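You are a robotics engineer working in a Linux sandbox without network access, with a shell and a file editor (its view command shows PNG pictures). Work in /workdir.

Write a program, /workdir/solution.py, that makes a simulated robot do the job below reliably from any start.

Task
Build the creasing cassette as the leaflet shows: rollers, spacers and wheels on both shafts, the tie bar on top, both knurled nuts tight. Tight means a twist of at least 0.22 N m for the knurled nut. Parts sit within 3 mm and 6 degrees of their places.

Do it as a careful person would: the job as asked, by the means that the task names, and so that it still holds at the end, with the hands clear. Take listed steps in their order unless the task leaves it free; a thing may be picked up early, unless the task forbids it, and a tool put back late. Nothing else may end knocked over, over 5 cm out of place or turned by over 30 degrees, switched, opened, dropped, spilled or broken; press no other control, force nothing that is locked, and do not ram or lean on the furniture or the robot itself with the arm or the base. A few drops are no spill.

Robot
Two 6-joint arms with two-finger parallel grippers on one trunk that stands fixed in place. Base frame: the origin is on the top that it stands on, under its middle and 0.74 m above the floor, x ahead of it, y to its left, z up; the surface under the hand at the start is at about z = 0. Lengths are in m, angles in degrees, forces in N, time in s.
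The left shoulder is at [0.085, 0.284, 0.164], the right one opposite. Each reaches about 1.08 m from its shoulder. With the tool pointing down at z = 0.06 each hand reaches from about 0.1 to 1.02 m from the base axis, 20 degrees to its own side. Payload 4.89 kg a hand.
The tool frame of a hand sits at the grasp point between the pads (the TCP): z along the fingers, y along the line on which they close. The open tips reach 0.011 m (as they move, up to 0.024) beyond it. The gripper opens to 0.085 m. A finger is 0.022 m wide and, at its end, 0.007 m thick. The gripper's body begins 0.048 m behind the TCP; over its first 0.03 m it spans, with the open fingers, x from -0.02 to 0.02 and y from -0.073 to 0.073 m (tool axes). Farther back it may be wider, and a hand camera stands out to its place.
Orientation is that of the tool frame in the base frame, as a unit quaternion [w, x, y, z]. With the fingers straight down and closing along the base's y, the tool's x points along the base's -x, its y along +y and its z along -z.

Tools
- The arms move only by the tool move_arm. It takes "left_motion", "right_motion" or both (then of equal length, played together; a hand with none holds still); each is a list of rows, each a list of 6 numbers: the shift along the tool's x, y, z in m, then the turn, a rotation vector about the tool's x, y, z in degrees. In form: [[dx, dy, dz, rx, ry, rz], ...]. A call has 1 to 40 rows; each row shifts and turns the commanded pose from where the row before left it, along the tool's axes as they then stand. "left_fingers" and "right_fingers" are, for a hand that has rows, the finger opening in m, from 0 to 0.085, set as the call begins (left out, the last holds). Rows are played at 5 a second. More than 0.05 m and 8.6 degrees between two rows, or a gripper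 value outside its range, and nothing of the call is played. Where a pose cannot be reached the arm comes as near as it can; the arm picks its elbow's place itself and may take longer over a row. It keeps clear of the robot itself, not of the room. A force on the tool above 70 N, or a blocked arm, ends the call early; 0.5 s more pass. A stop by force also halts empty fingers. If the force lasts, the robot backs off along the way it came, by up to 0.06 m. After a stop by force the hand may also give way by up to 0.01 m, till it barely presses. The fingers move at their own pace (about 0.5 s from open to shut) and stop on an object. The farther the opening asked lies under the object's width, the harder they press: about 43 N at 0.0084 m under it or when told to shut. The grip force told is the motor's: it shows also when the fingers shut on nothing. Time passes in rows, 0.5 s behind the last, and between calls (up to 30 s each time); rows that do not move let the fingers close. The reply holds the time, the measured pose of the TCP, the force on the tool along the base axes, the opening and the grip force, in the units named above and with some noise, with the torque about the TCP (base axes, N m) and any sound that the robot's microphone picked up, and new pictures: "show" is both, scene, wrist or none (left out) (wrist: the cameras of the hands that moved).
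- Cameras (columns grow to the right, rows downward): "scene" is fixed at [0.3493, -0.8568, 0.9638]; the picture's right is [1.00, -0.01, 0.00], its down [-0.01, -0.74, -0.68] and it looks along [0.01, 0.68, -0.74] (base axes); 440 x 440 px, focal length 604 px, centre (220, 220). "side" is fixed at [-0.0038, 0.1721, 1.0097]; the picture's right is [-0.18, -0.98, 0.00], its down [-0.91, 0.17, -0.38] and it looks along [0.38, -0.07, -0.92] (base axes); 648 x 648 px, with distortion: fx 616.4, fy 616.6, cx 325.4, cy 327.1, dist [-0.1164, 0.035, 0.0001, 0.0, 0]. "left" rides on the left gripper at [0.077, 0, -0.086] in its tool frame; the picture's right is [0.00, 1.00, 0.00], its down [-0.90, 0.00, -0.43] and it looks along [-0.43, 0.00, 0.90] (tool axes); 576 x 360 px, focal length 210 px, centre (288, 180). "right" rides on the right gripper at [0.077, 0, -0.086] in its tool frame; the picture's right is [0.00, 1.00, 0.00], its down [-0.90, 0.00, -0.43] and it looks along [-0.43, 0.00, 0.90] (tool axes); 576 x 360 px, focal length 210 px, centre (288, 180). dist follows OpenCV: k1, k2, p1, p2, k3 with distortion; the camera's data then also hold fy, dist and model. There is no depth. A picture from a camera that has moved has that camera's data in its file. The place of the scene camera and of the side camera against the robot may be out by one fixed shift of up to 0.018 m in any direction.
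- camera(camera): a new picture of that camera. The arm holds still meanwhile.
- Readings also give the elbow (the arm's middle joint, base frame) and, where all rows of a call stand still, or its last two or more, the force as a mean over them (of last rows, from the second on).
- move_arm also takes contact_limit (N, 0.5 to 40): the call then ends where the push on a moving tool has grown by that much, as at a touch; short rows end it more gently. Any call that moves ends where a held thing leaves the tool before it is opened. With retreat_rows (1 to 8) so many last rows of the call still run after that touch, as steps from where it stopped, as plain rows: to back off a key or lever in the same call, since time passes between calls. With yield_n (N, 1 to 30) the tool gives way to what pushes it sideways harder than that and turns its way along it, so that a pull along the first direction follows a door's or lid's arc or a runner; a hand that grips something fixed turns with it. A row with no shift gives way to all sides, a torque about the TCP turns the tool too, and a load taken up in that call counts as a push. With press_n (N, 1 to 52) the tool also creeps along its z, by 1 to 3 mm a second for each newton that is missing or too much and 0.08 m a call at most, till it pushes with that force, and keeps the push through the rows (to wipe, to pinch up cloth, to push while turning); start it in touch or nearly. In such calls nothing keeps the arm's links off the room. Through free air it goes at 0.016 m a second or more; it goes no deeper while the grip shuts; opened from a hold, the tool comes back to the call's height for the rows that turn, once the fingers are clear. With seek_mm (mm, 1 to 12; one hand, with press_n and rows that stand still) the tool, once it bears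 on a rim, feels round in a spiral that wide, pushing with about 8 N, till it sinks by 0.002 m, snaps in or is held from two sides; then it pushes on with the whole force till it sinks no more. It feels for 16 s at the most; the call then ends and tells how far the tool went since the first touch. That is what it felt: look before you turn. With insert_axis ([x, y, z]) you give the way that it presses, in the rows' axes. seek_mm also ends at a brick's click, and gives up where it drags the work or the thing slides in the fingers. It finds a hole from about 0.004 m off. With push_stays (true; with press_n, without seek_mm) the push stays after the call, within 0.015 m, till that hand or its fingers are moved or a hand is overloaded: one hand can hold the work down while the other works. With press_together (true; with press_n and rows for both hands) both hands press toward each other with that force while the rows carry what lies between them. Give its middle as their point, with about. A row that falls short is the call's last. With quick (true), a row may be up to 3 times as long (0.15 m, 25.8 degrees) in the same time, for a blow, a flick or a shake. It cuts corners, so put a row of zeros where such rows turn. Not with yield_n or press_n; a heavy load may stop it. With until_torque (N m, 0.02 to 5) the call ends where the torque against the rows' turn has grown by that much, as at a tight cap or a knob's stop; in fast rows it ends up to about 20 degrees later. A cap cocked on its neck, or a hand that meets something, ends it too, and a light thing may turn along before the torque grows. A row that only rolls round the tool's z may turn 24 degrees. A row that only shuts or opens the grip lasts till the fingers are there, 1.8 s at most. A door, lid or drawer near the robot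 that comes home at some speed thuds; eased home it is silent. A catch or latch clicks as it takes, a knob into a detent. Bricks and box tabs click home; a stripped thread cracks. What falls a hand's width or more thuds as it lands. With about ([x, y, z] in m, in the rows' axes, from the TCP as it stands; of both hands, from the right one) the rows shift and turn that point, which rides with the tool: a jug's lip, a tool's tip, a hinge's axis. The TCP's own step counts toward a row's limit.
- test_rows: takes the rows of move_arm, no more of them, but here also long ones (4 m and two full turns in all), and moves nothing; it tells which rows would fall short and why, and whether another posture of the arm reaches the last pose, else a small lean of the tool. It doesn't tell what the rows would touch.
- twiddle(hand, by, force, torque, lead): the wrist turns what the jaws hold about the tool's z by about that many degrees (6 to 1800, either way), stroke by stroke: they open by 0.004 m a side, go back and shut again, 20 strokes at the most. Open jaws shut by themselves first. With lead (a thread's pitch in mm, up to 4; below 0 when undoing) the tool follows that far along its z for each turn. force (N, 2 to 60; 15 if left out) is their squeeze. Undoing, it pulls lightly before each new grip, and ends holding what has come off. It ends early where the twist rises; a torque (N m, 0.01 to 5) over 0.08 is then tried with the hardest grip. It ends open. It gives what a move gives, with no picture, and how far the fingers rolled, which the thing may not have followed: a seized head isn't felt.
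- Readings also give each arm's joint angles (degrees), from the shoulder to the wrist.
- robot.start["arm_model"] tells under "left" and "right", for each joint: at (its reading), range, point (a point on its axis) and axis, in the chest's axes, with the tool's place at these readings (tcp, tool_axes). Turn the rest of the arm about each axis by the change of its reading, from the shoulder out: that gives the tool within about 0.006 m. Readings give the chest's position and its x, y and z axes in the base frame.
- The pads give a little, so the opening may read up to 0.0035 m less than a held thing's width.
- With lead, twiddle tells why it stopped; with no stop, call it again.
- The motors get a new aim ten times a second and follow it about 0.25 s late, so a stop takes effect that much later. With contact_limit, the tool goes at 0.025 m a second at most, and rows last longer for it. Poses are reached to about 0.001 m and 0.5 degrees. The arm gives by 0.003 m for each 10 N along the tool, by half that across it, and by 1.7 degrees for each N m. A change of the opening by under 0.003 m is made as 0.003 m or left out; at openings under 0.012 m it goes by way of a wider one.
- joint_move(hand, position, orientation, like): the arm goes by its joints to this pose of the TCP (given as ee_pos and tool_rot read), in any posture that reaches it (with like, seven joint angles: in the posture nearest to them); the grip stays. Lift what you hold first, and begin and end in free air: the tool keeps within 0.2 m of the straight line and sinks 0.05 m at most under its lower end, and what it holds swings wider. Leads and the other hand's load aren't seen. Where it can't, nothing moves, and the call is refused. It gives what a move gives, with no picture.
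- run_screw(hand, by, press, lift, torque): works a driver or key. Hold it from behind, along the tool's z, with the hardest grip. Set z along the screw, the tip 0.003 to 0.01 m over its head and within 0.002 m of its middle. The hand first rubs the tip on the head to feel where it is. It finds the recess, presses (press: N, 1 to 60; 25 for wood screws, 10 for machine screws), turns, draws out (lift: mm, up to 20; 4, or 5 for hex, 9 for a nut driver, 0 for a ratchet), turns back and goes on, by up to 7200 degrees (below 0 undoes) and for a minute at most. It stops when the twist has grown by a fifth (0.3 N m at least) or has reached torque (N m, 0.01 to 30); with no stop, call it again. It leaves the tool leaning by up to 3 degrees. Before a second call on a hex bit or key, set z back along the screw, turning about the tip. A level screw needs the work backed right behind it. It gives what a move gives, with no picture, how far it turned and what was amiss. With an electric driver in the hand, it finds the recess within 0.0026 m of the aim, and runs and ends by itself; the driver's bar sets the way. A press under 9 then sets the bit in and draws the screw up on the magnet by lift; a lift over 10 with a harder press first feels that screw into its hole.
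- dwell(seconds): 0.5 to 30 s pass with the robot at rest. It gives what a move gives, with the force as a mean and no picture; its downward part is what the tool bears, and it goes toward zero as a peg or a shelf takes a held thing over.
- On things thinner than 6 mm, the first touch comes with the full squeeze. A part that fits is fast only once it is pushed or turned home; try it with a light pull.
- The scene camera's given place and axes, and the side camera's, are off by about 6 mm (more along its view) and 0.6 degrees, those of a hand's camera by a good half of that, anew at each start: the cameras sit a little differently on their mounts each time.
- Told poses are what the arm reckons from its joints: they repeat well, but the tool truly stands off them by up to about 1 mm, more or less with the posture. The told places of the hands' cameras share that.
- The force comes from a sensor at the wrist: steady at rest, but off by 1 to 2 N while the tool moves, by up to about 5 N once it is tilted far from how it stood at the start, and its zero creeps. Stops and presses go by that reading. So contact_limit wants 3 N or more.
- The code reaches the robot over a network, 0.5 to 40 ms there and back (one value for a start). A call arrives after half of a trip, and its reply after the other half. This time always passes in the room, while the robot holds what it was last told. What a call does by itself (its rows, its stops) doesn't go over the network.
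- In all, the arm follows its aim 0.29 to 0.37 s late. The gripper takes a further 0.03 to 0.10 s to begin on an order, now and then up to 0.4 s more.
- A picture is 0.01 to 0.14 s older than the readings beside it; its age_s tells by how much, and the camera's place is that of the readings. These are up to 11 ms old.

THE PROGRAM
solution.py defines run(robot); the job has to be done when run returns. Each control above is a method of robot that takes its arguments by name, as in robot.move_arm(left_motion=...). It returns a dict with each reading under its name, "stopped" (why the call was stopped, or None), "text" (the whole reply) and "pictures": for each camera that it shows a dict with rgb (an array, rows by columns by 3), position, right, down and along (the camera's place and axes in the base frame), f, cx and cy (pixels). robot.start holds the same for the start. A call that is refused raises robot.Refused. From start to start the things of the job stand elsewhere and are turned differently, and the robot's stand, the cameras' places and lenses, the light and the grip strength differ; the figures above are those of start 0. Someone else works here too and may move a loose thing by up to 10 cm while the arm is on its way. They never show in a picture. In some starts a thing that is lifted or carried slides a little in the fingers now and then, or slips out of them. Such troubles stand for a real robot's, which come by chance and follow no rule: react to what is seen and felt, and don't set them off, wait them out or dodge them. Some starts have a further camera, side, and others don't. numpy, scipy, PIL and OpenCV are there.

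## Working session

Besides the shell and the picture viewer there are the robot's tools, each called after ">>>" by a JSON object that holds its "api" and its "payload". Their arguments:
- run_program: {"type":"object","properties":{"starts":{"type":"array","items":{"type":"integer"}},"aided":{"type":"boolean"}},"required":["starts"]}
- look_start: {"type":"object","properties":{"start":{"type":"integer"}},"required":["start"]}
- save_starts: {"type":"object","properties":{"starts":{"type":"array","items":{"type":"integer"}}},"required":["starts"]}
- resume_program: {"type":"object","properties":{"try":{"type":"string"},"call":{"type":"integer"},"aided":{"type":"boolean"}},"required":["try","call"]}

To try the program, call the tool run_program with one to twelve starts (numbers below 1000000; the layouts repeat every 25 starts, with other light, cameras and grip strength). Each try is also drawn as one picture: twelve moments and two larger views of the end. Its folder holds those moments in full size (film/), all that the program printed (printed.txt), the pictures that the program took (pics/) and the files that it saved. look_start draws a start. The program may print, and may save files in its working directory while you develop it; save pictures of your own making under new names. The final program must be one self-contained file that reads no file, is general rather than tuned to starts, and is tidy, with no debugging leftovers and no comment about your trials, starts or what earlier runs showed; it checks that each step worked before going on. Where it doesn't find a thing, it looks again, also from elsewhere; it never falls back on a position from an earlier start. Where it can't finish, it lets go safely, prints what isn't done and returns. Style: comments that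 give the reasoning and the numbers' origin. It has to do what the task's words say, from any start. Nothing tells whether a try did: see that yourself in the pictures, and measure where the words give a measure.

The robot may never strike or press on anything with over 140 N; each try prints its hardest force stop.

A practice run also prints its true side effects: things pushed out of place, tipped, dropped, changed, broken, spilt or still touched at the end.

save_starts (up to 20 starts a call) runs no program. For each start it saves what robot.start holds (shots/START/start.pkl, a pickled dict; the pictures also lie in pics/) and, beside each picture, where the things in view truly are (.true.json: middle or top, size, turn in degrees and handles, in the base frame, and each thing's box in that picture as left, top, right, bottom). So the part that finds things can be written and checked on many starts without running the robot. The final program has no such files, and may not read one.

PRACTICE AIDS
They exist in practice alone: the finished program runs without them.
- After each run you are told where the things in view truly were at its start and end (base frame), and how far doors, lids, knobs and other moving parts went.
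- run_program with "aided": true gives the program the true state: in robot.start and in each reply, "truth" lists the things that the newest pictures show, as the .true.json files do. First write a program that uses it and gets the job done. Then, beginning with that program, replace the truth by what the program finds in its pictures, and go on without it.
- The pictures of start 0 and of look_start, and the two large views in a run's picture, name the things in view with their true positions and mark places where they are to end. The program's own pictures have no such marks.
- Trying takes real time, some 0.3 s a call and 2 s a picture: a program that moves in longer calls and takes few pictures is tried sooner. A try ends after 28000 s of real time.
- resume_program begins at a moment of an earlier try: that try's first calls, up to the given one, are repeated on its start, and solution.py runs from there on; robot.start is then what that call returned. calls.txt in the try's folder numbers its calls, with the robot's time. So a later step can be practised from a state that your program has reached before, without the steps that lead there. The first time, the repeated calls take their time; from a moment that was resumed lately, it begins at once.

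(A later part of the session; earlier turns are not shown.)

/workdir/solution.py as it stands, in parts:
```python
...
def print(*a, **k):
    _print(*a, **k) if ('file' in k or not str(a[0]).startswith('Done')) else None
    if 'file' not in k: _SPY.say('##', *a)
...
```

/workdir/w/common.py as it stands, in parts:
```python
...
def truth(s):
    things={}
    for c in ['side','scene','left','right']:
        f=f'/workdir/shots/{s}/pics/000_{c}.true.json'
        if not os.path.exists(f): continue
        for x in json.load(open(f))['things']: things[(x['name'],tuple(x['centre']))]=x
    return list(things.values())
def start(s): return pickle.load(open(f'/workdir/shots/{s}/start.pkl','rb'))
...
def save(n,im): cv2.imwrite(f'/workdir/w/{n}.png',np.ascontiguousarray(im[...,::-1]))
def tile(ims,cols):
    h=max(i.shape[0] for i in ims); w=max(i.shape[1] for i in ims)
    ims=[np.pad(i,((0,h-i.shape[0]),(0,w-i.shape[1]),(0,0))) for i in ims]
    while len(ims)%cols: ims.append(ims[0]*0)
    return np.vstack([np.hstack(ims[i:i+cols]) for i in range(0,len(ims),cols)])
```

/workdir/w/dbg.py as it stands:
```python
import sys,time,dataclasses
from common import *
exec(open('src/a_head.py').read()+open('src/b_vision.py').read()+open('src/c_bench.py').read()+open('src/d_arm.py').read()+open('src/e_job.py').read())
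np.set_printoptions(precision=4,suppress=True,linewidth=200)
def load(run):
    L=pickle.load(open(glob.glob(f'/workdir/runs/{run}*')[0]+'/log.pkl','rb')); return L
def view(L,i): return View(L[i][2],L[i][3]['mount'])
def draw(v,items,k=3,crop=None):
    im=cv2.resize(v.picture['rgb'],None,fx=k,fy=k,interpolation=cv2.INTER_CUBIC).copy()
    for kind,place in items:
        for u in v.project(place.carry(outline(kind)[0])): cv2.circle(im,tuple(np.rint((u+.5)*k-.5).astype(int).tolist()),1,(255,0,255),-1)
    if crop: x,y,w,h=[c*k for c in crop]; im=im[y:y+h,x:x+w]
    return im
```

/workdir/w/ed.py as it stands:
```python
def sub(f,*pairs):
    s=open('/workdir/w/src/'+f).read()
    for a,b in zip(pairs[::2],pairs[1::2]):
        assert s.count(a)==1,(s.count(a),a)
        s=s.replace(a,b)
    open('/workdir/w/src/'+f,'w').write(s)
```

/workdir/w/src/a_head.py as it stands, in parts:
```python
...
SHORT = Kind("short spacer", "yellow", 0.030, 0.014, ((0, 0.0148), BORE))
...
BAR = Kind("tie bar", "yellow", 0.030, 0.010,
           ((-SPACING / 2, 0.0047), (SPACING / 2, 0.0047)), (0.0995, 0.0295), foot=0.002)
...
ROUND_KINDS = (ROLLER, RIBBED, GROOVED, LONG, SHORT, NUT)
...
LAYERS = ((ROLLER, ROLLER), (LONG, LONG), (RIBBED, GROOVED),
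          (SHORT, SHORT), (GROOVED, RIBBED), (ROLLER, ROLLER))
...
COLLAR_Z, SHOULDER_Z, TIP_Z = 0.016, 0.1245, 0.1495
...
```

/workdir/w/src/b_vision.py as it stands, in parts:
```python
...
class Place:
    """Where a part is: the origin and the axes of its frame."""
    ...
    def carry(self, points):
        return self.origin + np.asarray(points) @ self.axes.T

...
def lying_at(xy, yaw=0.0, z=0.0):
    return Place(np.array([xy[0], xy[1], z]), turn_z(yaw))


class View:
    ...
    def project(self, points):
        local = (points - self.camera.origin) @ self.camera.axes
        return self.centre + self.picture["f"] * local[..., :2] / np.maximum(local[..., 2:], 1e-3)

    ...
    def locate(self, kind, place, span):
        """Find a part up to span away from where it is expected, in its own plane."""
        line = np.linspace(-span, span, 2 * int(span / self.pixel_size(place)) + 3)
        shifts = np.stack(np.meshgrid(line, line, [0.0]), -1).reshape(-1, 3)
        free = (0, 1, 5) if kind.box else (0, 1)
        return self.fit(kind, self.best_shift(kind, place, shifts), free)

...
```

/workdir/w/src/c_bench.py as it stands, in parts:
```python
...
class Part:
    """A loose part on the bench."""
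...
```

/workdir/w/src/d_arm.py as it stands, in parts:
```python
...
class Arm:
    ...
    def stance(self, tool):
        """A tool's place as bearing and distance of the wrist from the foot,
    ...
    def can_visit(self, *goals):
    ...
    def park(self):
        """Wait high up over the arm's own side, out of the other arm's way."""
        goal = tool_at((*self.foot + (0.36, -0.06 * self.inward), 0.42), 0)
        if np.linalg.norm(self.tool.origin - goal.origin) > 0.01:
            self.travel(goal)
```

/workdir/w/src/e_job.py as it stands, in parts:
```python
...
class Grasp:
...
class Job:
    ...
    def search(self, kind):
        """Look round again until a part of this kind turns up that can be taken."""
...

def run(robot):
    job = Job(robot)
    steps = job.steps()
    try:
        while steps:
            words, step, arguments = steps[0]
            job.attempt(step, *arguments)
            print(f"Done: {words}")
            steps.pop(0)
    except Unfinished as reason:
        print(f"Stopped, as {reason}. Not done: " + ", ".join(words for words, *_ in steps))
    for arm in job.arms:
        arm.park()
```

View /workdir/runs/015_start17/film.png

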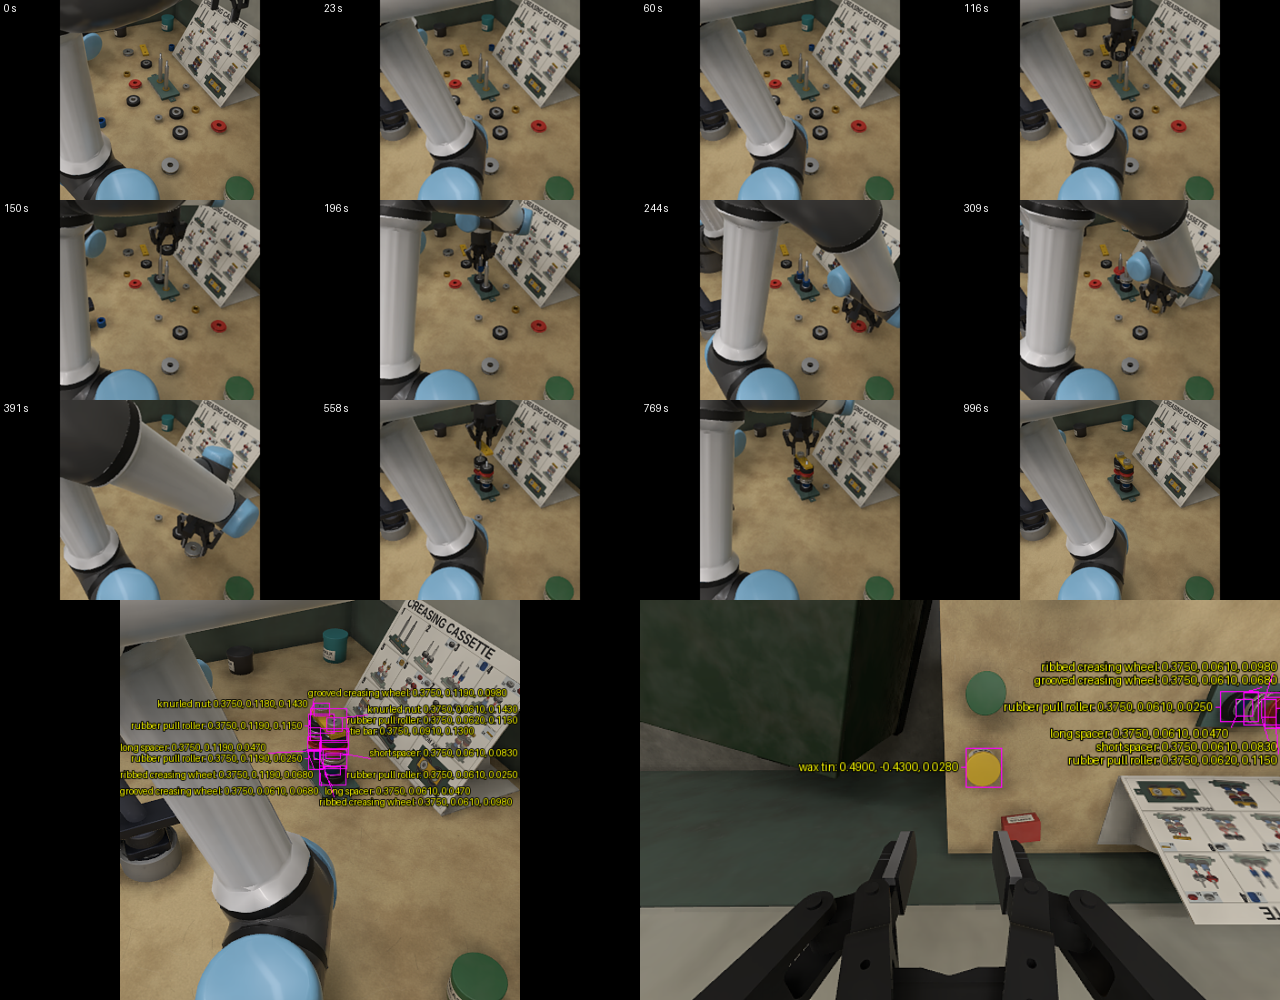

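```bash
cd /workdir/w; cp ../solution.py sol_v1.py; python3 - <<'E'
from common import *
P=[]
for s in range(25):
    for t in truth(s):
        if t['size'][2]<0.03:
            x,y=t['centre'][:2]; r=min(np.hypot(x-.06,y-.42),np.hypot(x-.06,y+.42)); m=np.hypot(x,y)
            if r<0.17 or m<0.13 or (t['name']=='tie bar' and r<0.26): P.append((s,t['name'][:8],x,y,round(r,3),round(m,3),t['yaw']))
for p in P: print(p)
print([sum(t['size'][2]<0.03 for t in truth(s)) for s in range(25)])
open('e8.py','w').write('P='+repr([(p[0],p[1],p[2],p[3],p[6]) for p in P])+'''
def run(robot):
    job=Job(robot)
    for a in job.arms: a.park()
    for s,name,x,y,yw in P:
        kind=BAR if name=='tie bar' else SHORT
        part=Part(kind,lying_at((x,y),yw),1.)
        for arm in job.arms:
            if np.linalg.norm(arm.foot-(x,y))>0.5: continue
            out=[]
            for tilt in (0,15,25,35,45,55):
                ok=[];n=0
                for yaw in (yw,yw+180) if kind.box else range(-180,180,15):
                    g=Grasp(arm,part,yaw,tilt); st=arm.stance(g.tool)
                    if st[1]<0.24 or abs(st[3])>150: continue
                    n+=1
                    if arm.can_visit(g.tool): ok.append((int(yaw),int(st[1]*1000)))
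                out.append(f'{tilt}:{len(ok)}/{n}'+(str(ok) if 0<len(ok)<4 else f'[{ok[0]}..{ok[-1]}]' if ok else ''))
            print(s,name,x,y,arm.hand,' '.join(out).replace(', ',','))
''')
E
cat src/a_head.py src/b_vision.py src/c_bench.py src/d_arm.py src/e_job.py e8.py > ../solution.py
```

```text
(1, 'tie bar', 0.214, 0.32, np.float64(0.184), np.float64(0.385), -179.0)
(3, 'knurled ', 0.121, -0.311, np.float64(0.125), np.float64(0.334), -95.0)
(4, 'ribbed c', 0.154, 0.283, np.float64(0.166), np.float64(0.322), 80.0)
(7, 'tie bar', 0.165, 0.19, np.float64(0.253), np.float64(0.252), 162.0)
(8, 'long spa', 0.186, 0.308, np.float64(0.169), np.float64(0.36), -26.0)
(8, 'grooved ', 0.077, 0.299, np.float64(0.122), np.float64(0.309), -131.0)
(9, 'rubber p', 0.222, 0.42, np.float64(0.162), np.float64(0.475), 41.0)
(10, 'short sp', 0.198, 0.383, np.float64(0.143), np.float64(0.431), -76.0)
(11, 'short sp', 0.22, 0.384, np.float64(0.164), np.float64(0.443), 42.0)
(11, 'tie bar', 0.018, 0.253, np.float64(0.172), np.float64(0.254), 60.0)
(14, 'grooved ', 0.045, 0.255, np.float64(0.166), np.float64(0.259), 106.0)
(15, 'rubber p', 0.118, -0.032, np.float64(0.392), np.float64(0.122), 41.0)
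(15, 'tie bar', 0.197, 0.367, np.float64(0.147), np.float64(0.417), -114.0)
(17, 'long spa', 0.087, -0.015, np.float64(0.406), np.float64(0.088), 116.0)
(18, 'grooved ', 0.124, -0.032, np.float64(0.393), np.float64(0.128), -85.0)
(19, 'tie bar', 0.126, 0.248, np.float64(0.184), np.float64(0.278), 177.0)
(20, 'rubber p', 0.049, 0.254, np.float64(0.166), np.float64(0.259), -48.0)
(21, 'rubber p', 0.177, 0.366, np.float64(0.129), np.float64(0.407), -142.0)
(24, 'short sp', 0.209, 0.348, np.float64(0.165), np.float64(0.406), -88.0)
[15, 15, 15, 15, 15, 15, 15, 15, 15, 15, 14, 15, 15, 15, 15, 15, 15, 15, 15, 15, 14, 15, 15, 15, 15]
```

>>> {"api": "run_program", "payload": {"starts": [8]}}

```text
start 8: the program ran to its end; ended at 7 s after 1210 calls; force stops 0; side effects: none; picture: runs/016_start8/film.png
truly, at the start (base frame, m): rubber pull roller middle [0.189, -0.294, 0.009], turned -136.0 degrees; long spacer middle [0.186, 0.308, 0.013], turned -26.0 degrees; ribbed creasing wheel middle [0.328, -0.18, 0.008], turned -45.0 degrees; short spacer middle [0.611, -0.149, 0.007], turned 180.0 degrees; grooved creasing wheel middle [0.077, 0.299, 0.008], turned -131.0 degrees; rubber pull roller middle [0.241, -0.002, 0.009], turned -5.0 degrees; rubber pull roller middle [0.281, 0.166, 0.009], turned -92.0 degrees; long spacer middle [0.242, -0.203, 0.013], turned 0.0 degrees; grooved creasing wheel middle [0.429, -0.067, 0.008], turned -127.0 degrees; short spacer middle [0.267, 0.296, 0.007], turned 35.0 degrees; ribbed creasing wheel middle [0.174, 0.169, 0.008], turned -87.0 degrees; rubber pull roller middle [0.413, 0.249, 0.009], turned -76.0 degrees; tie bar middle [0.573, 0.406, 0.005], turned -142.0 degrees; knurled nut middle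 [0.364, -0.341, 0.008], turned 88.0 degrees; knurled nut middle [0.338, -0.102, 0.008], turned -33.0 degrees; leaflet middle [0.608, 0.119, 0.133], turned -86.0 degrees
truly, at the end (base frame, m): rubber pull roller middle [0.189, -0.294, 0.009], turned -136.0 degrees; long spacer middle [0.186, 0.308, 0.013], turned -26.0 degrees; ribbed creasing wheel middle [0.328, -0.18, 0.008], turned -45.0 degrees; short spacer middle [0.611, -0.149, 0.007], turned 180.0 degrees; rubber pull roller middle [0.241, -0.002, 0.009], turned -5.0 degrees; rubber pull roller middle [0.281, 0.166, 0.009], turned -92.0 degrees; long spacer middle [0.242, -0.203, 0.013], turned 0.0 degrees; grooved creasing wheel middle [0.429, -0.067, 0.008], turned -127.0 degrees; short spacer middle [0.267, 0.296, 0.007], turned 35.0 degrees; ribbed creasing wheel middle [0.174, 0.169, 0.008], turned -87.0 degrees; rubber pull roller middle [0.413, 0.249, 0.009], turned -76.0 degrees; tie bar middle [0.573, 0.406, 0.005], turned -142.0 degrees; knurled nut middle [0.364, -0.341, 0.008], turned 88.0 degrees; knurled nut middle [0.338, -0.102, 0.008], turned -33.0 degrees; grease tin middle [0.35, -0.43, 0.028], turned -100.0 degrees; wax tin middle [0.49, -0.43, 0.028], turned -88.0 degrees
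0/13[(-75,294)..(60,321)]
10 short sp 0.198 0.383 left 0:0/0 15:0/0 25:1/5[(-15,250)] 35:5/9[(-60,266)..(0,285)] 45:7/11[(-75,279)..(15,311)] 55:7/13[(-75,305)..(15,339)]
11 short sp 0.22 0.384 left 0:0/0 15:0/0 25:5/7[(-60,249)..(0,269)] 35:8/11[(-75,264)..(30,288)] 45:10/12[(-90,268)..(45,300)] 55:10/13[(-90,291)..(45,326)]
11 tie bar 0.018 0.253 left 0:0/0 15:0/0 25:1/1[(240,276)] 35:1/1[(240,314)] 45:1/1[(240,347)] 55:0/1
14 grooved  0.045 0.255 left 0:0/0 15:0/0 25:5/8[(-135,257)..(-75,268)] 35:7/10[(-150,276)..(-60,296)] 45:9/12[(-165,282)..(-45,312)] 55:8/14[(-180,276)..(-45,338)]
15 rubber p 0.118 -0.032 right 0:20/20[(-180,392)..(165,392)] 15:20/20[(-180,388)..(165,405)] 25:18/21[(-165,363)..(135,464)] 35:14/22[(-165,360)..(105,528)] 45:9/20[(-45,320)..(75,570)] 55:8/20[(-45,316)..(60,590)]
15 rubber p 0.118 -0.032 left 0:20/20[(-180,455)..(165,455)] 15:20/20[(-180,451)..(165,434)] 25:12/20[(-90,562)..(135,376)] 35:11/22[(-60,592)..(135,351)] 45:10/22[(-60,624)..(75,297)] 55:10/22[(-60,652)..(75,275)]
15 tie bar 0.197 0.367 left 0:0/0 15:0/0 25:0/0 35:0/0 45:0/0 55:0/2
17 long spa 0.087 -0.015 right 0:9/20[(-180,406)..(165,406)] 15:7/21[(-45,366)..(135,451)] 25:6/21[(-45,345)..(30,474)] 35:6/21[(-45,329)..(30,501)] 45:6/22[(-45,318)..(30,527)] 55:6/20[(-45,311)..(30,549)]
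17 long spa 0.087 -0.015 left 0:9/20[(-180,435)..(165,435)] 15:7/21[(-45,486)..(135,388)] 25:6/21[(-45,520)..(30,399)] 35:6/21[(-45,553)..(30,393)] 45:7/22[(-60,601)..(30,390)] 55:6/22[(-45,607)..(30,390)]
18 grooved  0.124 -0.032 right 0:20/20[(-180,393)..(165,393)] 15:20/20[(-180,388)..(165,405)] 25:19/21[(-165,362)..(150,442)] 35:16/22[(-165,358)..(120,514)] 45:10/21[(-60,279)..(75,572)] 55:8/20[(-45,320)..(60,592)]
18 grooved  0.124 -0.032 left 0:20/20[(-180,456)..(165,456)] 15:20/20[(-180,451)..(165,434)] 25:13/20[(-90,562)..(150,399)] 35:12/22[(-60,593)..(135,351)] 45:10/22[(-60,626)..(75,299)] 55:10/22[(-60,653)..(75,277)]
19 tie bar 0.126 0.248 left 0:0/0 15:0/0 25:0/1 35:0/1 45:0/1 55:1/1[(357,328)]
20 rubber p 0.049 0.254 left 0:0/0 15:0/0 25:5/8[(-135,256)..(-75,269)] 35:8/11[(-150,275)..(-45,283)] 45:9/12[(-165,280)..(-45,314)] 55:8/13[(-180,274)..(-45,340)]
21 rubber p 0.177 0.366 left 0:0/0 15:0/0 25:0/0 35:2/8[(-45,270),(-30,274)] 45:3/10[(-45,303),(-30,307),(-15,307)] 55:3/12[(-45,331),(-30,336),(-15,335)]
24 short sp 0.209 0.348 left 0:0/0 15:0/0 25:6/8[(-75,249)..(0,266)] 35:8/10[(-90,263)..(15,291)] 45:10/12[(-105,265)..(30,304)] 55:10/14[(-105,288)..(30,330)]
```

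```bash
cd /workdir; head -9 runs/016_start8/printed.txt; python3 - <<'E'
import sys; sys.path.insert(0,'w')
from common import *
ims=[]
for s in (15,19,11,1):
    S=start(s); ims.append(cv2.resize(S['pictures']['side']['rgb'] if 'side' in S['pictures'] else S['pictures']['scene']['rgb'],(600,600)))
    print(s,[(t['name'][:7],t['centre'][:2]) for t in truth(s) if np.hypot(t['centre'][0]-.15,t['centre'][1]-.3)<.25])
save('v',tile(ims,2))
E
```

```text
1 tie bar 0.214 0.32 left 0:0/0 15:0/1 25:1/1[(1,279)] 35:1/1[(1,314)] 45:1/1[(1,347)] 55:1/1[(1,374)]
3 knurled  0.121 -0.311 right 0:0/0 15:0/0 25:0/0 35:1/7[(90,261)] 45:3/11[(60,304),(75,302),(90,294)] 55:4/13[(45,329)..(90,322)]
4 ribbed c 0.154 0.283 left 0:0/0 15:0/0 25:6/8[(-105,249)..(-30,266)] 35:8/10[(-120,263)..(-15,292)] 45:10/12[(-135,265)..(0,305)] 55:10/14[(-135,288)..(0,331)]
7 tie bar 0.165 0.19 left 0:2/2[(162,252),(342,252)] 15:1/1[(342,301)] 25:1/1[(342,334)] 35:1/1[(342,367)] 45:1/1[(342,396)] 55:1/1[(342,421)]
8 long spa 0.186 0.308 left 0:0/0 15:0/0 25:6/8[(-90,252)..(-15,268)] 35:8/11[(-105,267)..(0,293)] 45:10/12[(-120,269)..(15,306)] 55:10/13[(-120,292)..(15,331)]
8 grooved  0.077 0.299 left 0:0/0 15:0/0 25:0/0 35:0/7 45:2/10[(-105,295),(-90,300)] 55:3/12[(-105,323),(-90,328),(-75,329)]
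9 rubber p 0.222 0.42 left 0:0/0 15:0/0 25:5/7[(-45,249)..(15,267)] 35:8/11[(-60,266)..(45,284)] 45:9/13[(-75,270)..(45,315)] 55:10/13[(-75,294)..(60,321)]
10 short sp 0.198 0.383 left 0:0/0 15:0/0 25:1/5[(-15,250)] 35:5/9[(-60,266)..(0,285)] 45:7/11[(-75,279)..(15,311)] 55:7/13[(-75,305)..(15,339)]
11 short sp 0.22 0.384 left 0:0/0 15:0/0 25:5/7[(-60,249)..(0,269)] 35:8/11[(-75,264)..(30,288)] 45:10/12[(-90,268)..(45,300)] 55:10/13[(-90,291)..(45,326)]
15 [('long sp', [0.273, 0.307]), ('short s', [0.237, 0.176]), ('grooved', [0.318, 0.225]), ('tie bar', [0.197, 0.367])]
19 [('grooved', [0.148, 0.128]), ('short s', [0.225, 0.304]), ('ribbed ', [0.282, 0.376]), ('rubber ', [0.276, 0.163]), ('tie bar', [0.126, 0.248])]
11 [('long sp', [0.266, 0.288]), ('grooved', [0.173, 0.152]), ('short s', [0.22, 0.384]), ('ribbed ', [0.338, 0.249]), ('rubber ', [0.3, 0.383]), ('tie bar', [0.018, 0.253])]
1 [('long sp', [0.328, 0.437]), ('grooved', [0.248, 0.201]), ('rubber ', [0.201, 0.083]), ('long sp', [0.139, 0.216]), ('ribbed ', [0.364, 0.271]), ('tie bar', [0.214, 0.32])]
```

View /workdir/w/v.png

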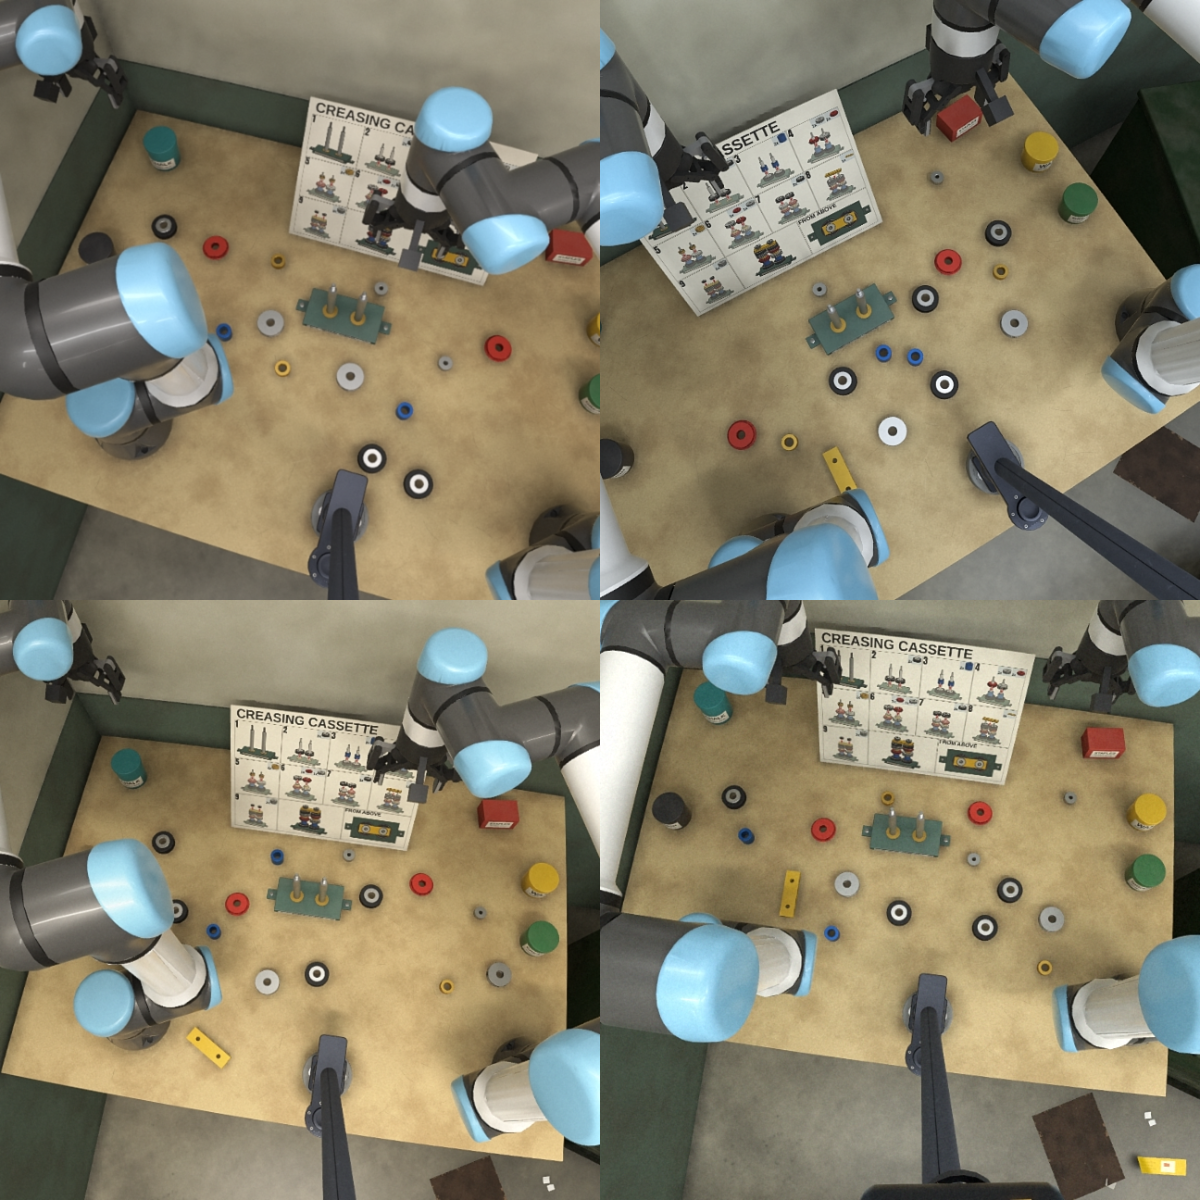

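```bash
cd /workdir/w
cat > t5.py <<'E'
from dbg import *
import re
ims=[]
for run in sys.argv[1:]:
    L=load(run); tr=open(glob.glob(f'/workdir/runs/{run}*')[0]+'/trace.txt').read().split('\n')
    plates={}
    for l in tr:
        m=re.search(r'(right|left) mount .* plate \[(.*?)\] (\S+)',l)
        if m: plates[m[1]]=lying_at([float(x) for x in m[2].split()],float(m[3]))
    seq=[]; z=COLLAR_Z
    for layer in LAYERS:
        seq+=[(k,o,z) for k,o in zip(layer,(.028,-.028))]; z+=layer[0].height
    n=0; out=[]; hand=[]
    for l in tr:
        if '>> plan' in l: kind=next((k for k in (*ROUND_KINDS,BAR) if k.name in l),None)
        if '>> take seat' in l: seat=np.array([float(x) for x in l.split('[')[1].split(']')[0].split()])
        if ' PIC ' in l and 'inspect' in l:
            i=int(l.split()[2]); v=view(L,i); t,R=L[i][3]['tool']
            p=Place(t+R@seat,R@np.diag([-1.,1,-1])); q,s=v.locate(kind,p,.003); d=(q.origin-p.origin)@R*1000
            hand.append(f'{kind.name[:3]} {d[0]:.1f},{d[1]:.1f} {s:.2f}')
        if ' PIC ' in l and l.endswith('stack/view'):
            i=int(l.split()[2]); v=view(L,i); k,o,z=seq[n]; n+=1
            p=Place(plates[L[i][1]].carry([o,0,z]),np.eye(3)); q,s=v.locate(k,p,.002)
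            out.append(f'{k.name[:3]} {s:.2f} {1000*np.linalg.norm(q.origin-p.origin):.1f}')
            u=v.project(p.carry([0,0,k.height])).astype(int)
            ims.append(draw(v,[(k,q)],2,(u[0]-50,max(u[1]-50,0),100,100)))
    print(run,' | '.join(out)); print('   hand',' | '.join(hand))
save('v',tile(ims[:36],9))
E
python3 t5.py 015_start17 015_start10 '015_start1/../015_start1' 014 2>&1 | tail -20 || true; python3 t5.py 015_start17 015_start10 014 015_start8 | tail -8
```

```text
015_start17 rub 0.75 0.8 | rub 0.75 1.1 | lon 0.70 0.1 | lon 0.74 0.8 | rib 0.57 0.5 | gro 0.80 1.1 | sho 0.69 0.8 | sho 0.71 0.6 | gro 0.76 0.9 | rib 0.71 1.4 | rub 0.88 0.7 | rub 0.92 0.8
   hand rub -0.0,-0.4 0.87 | rub 0.2,-0.1 0.94 | lon 0.2,0.2 0.76 | lon 0.2,-0.1 0.88 | rib 0.1,0.0 0.90 | gro -0.3,-0.6 0.91 | sho -0.9,-0.1 0.74 | sho -0.3,-0.4 0.96 | gro 0.6,0.1 0.83 | rib -0.5,-0.1 0.94 | rub 0.5,0.1 0.95 | rub -0.1,-0.3 0.90 | tie -0.1,-0.3 0.96 | knu -0.3,-0.3 0.94 | knu -0.7,0.3 0.88
015_start10 rub 0.77 0.8 | rub 0.79 1.3 | lon 0.68 1.1 | lon 0.73 1.0 | rib 0.65 0.8 | gro 0.77 1.2 | sho 0.73 1.3 | sho 0.70 0.6 | gro 0.81 1.1 | rib 0.71 1.5 | rub 0.86 0.3 | rub 0.91 1.2
   hand rub 0.4,-0.4 0.86 | rub 0.1,0.1 0.94 | lon -0.8,0.0 0.92 | lon -0.3,-0.1 0.80 | rib 1.5,-0.1 0.89 | gro -0.7,0.4 0.91 | sho -0.7,0.3 0.87 | sho 0.1,-0.3 0.84 | gro 0.2,-0.5 0.80 | rib 0.2,0.2 0.96 | rub -0.5,0.2 0.92 | rub 0.4,-0.1 0.89 | tie -0.1,-0.1 0.95 | knu -0.5,0.1 0.90 | knu 0.6,0.0 0.83
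015_start1/../015_start1 rub 0.81 0.7 | rub 0.80 0.3 | lon 0.65 0.9 | lon 0.73 0.1 | rib 0.60 0.8 | gro 0.86 0.6 | sho 0.72 1.5 | sho 0.72 1.1 | gro 0.73 0.7 | rib 0.74 1.6 | rub 0.89 0.5 | rub 0.91 0.5
   hand rub 0.4,-0.1 0.96 | rub 0.5,-0.0 0.98 | lon 0.2,-0.2 0.95 | lon 0.0,0.1 0.92 | rib 0.7,0.5 0.93 | gro 0.1,-0.0 0.92 | sho -0.3,0.2 0.92 | sho 0.3,-0.4 0.88 | gro -0.0,-0.3 0.88 | rib 0.8,-0.6 0.98 | rub 0.4,-0.2 0.96 | rub -0.1,-0.2 0.96 | tie 0.2,-0.0 0.91 | knu -0.1,-0.8 0.92 | knu -0.9,-0.5 0.89
014 rub 0.73 0.4 | rub 0.77 1.1 | lon 0.62 0.9 | lon 0.82 0.6 | rib 0.64 1.3 | gro 0.78 1.1 | sho 0.71 1.6 | sho 0.70 1.4 | gro 0.74 0.3 | rib 0.65 0.5 | rub 0.87 1.0
   hand rub 0.1,0.4 0.94 | rub 0.4,-0.3 0.93 | lon 0.1,0.3 0.90 | lon 0.5,-0.1 0.92 | rib -0.6,-0.1 0.92 | gro 0.2,-0.3 0.88 | sho -0.1,0.1 0.99 | sho 0.1,-0.4 0.97 | gro 0.4,0.7 0.86 | rib -0.0,0.4 0.96 | rub -0.1,-0.1 0.96
015_start17 rub 0.75 0.8 | rub 0.75 1.1 | lon 0.70 0.1 | lon 0.74 0.8 | rib 0.57 0.5 | gro 0.80 1.1 | sho 0.69 0.8 | sho 0.71 0.6 | gro 0.76 0.9 | rib 0.71 1.4 | rub 0.88 0.7 | rub 0.92 0.8
   hand rub -0.0,-0.4 0.87 | rub 0.2,-0.1 0.94 | lon 0.2,0.2 0.76 | lon 0.2,-0.1 0.88 | rib 0.1,0.0 0.90 | gro -0.3,-0.6 0.91 | sho -0.9,-0.1 0.74 | sho -0.3,-0.4 0.96 | gro 0.6,0.1 0.83 | rib -0.5,-0.1 0.94 | rub 0.5,0.1 0.95 | rub -0.1,-0.3 0.90 | tie -0.1,-0.3 0.96 | knu -0.3,-0.3 0.94 | knu -0.7,0.3 0.88
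015_start10 rub 0.77 0.8 | rub 0.79 1.3 | lon 0.68 1.1 | lon 0.73 1.0 | rib 0.65 0.8 | gro 0.77 1.2 | sho 0.73 1.3 | sho 0.70 0.6 | gro 0.81 1.1 | rib 0.71 1.5 | rub 0.86 0.3 | rub 0.91 1.2
   hand rub 0.4,-0.4 0.86 | rub 0.1,0.1 0.94 | lon -0.8,0.0 0.92 | lon -0.3,-0.1 0.80 | rib 1.5,-0.1 0.89 | gro -0.7,0.4 0.91 | sho -0.7,0.3 0.87 | sho 0.1,-0.3 0.84 | gro 0.2,-0.5 0.80 | rib 0.2,0.2 0.96 | rub -0.5,0.2 0.92 | rub 0.4,-0.1 0.89 | tie -0.1,-0.1 0.95 | knu -0.5,0.1 0.90 | knu 0.6,0.0 0.83
014 rub 0.73 0.4 | rub 0.77 1.1 | lon 0.62 0.9 | lon 0.82 0.6 | rib 0.64 1.3 | gro 0.78 1.1 | sho 0.71 1.6 | sho 0.70 1.4 | gro 0.74 0.3 | rib 0.65 0.5 | rub 0.87 1.0
   hand rub 0.1,0.4 0.94 | rub 0.4,-0.3 0.93 | lon 0.1,0.3 0.90 | lon 0.5,-0.1 0.92 | rib -0.6,-0.1 0.92 | gro 0.2,-0.3 0.88 | sho -0.1,0.1 0.99 | sho 0.1,-0.4 0.97 | gro 0.4,0.7 0.86 | rib -0.0,0.4 0.96 | rub -0.1,-0.1 0.96
015_start8 rub 0.79 0.5 | rub 0.81 1.1 | lon 0.73 0.1 | lon 0.78 0.8 | rib 0.64 0.6 | gro 0.82 0.9 | sho 0.82 0.7 | sho 0.71 0.8
   hand rub 0.7,0.1 0.94 | rub 0.3,0.3 0.91 | lon -0.6,0.5 0.88 | lon 0.6,0.3 0.80 | rib 0.1,0.4 0.95 | gro -0.2,0.5 0.94 | sho -0.4,0.1 0.95 | sho -1.2,0.2 0.96
```

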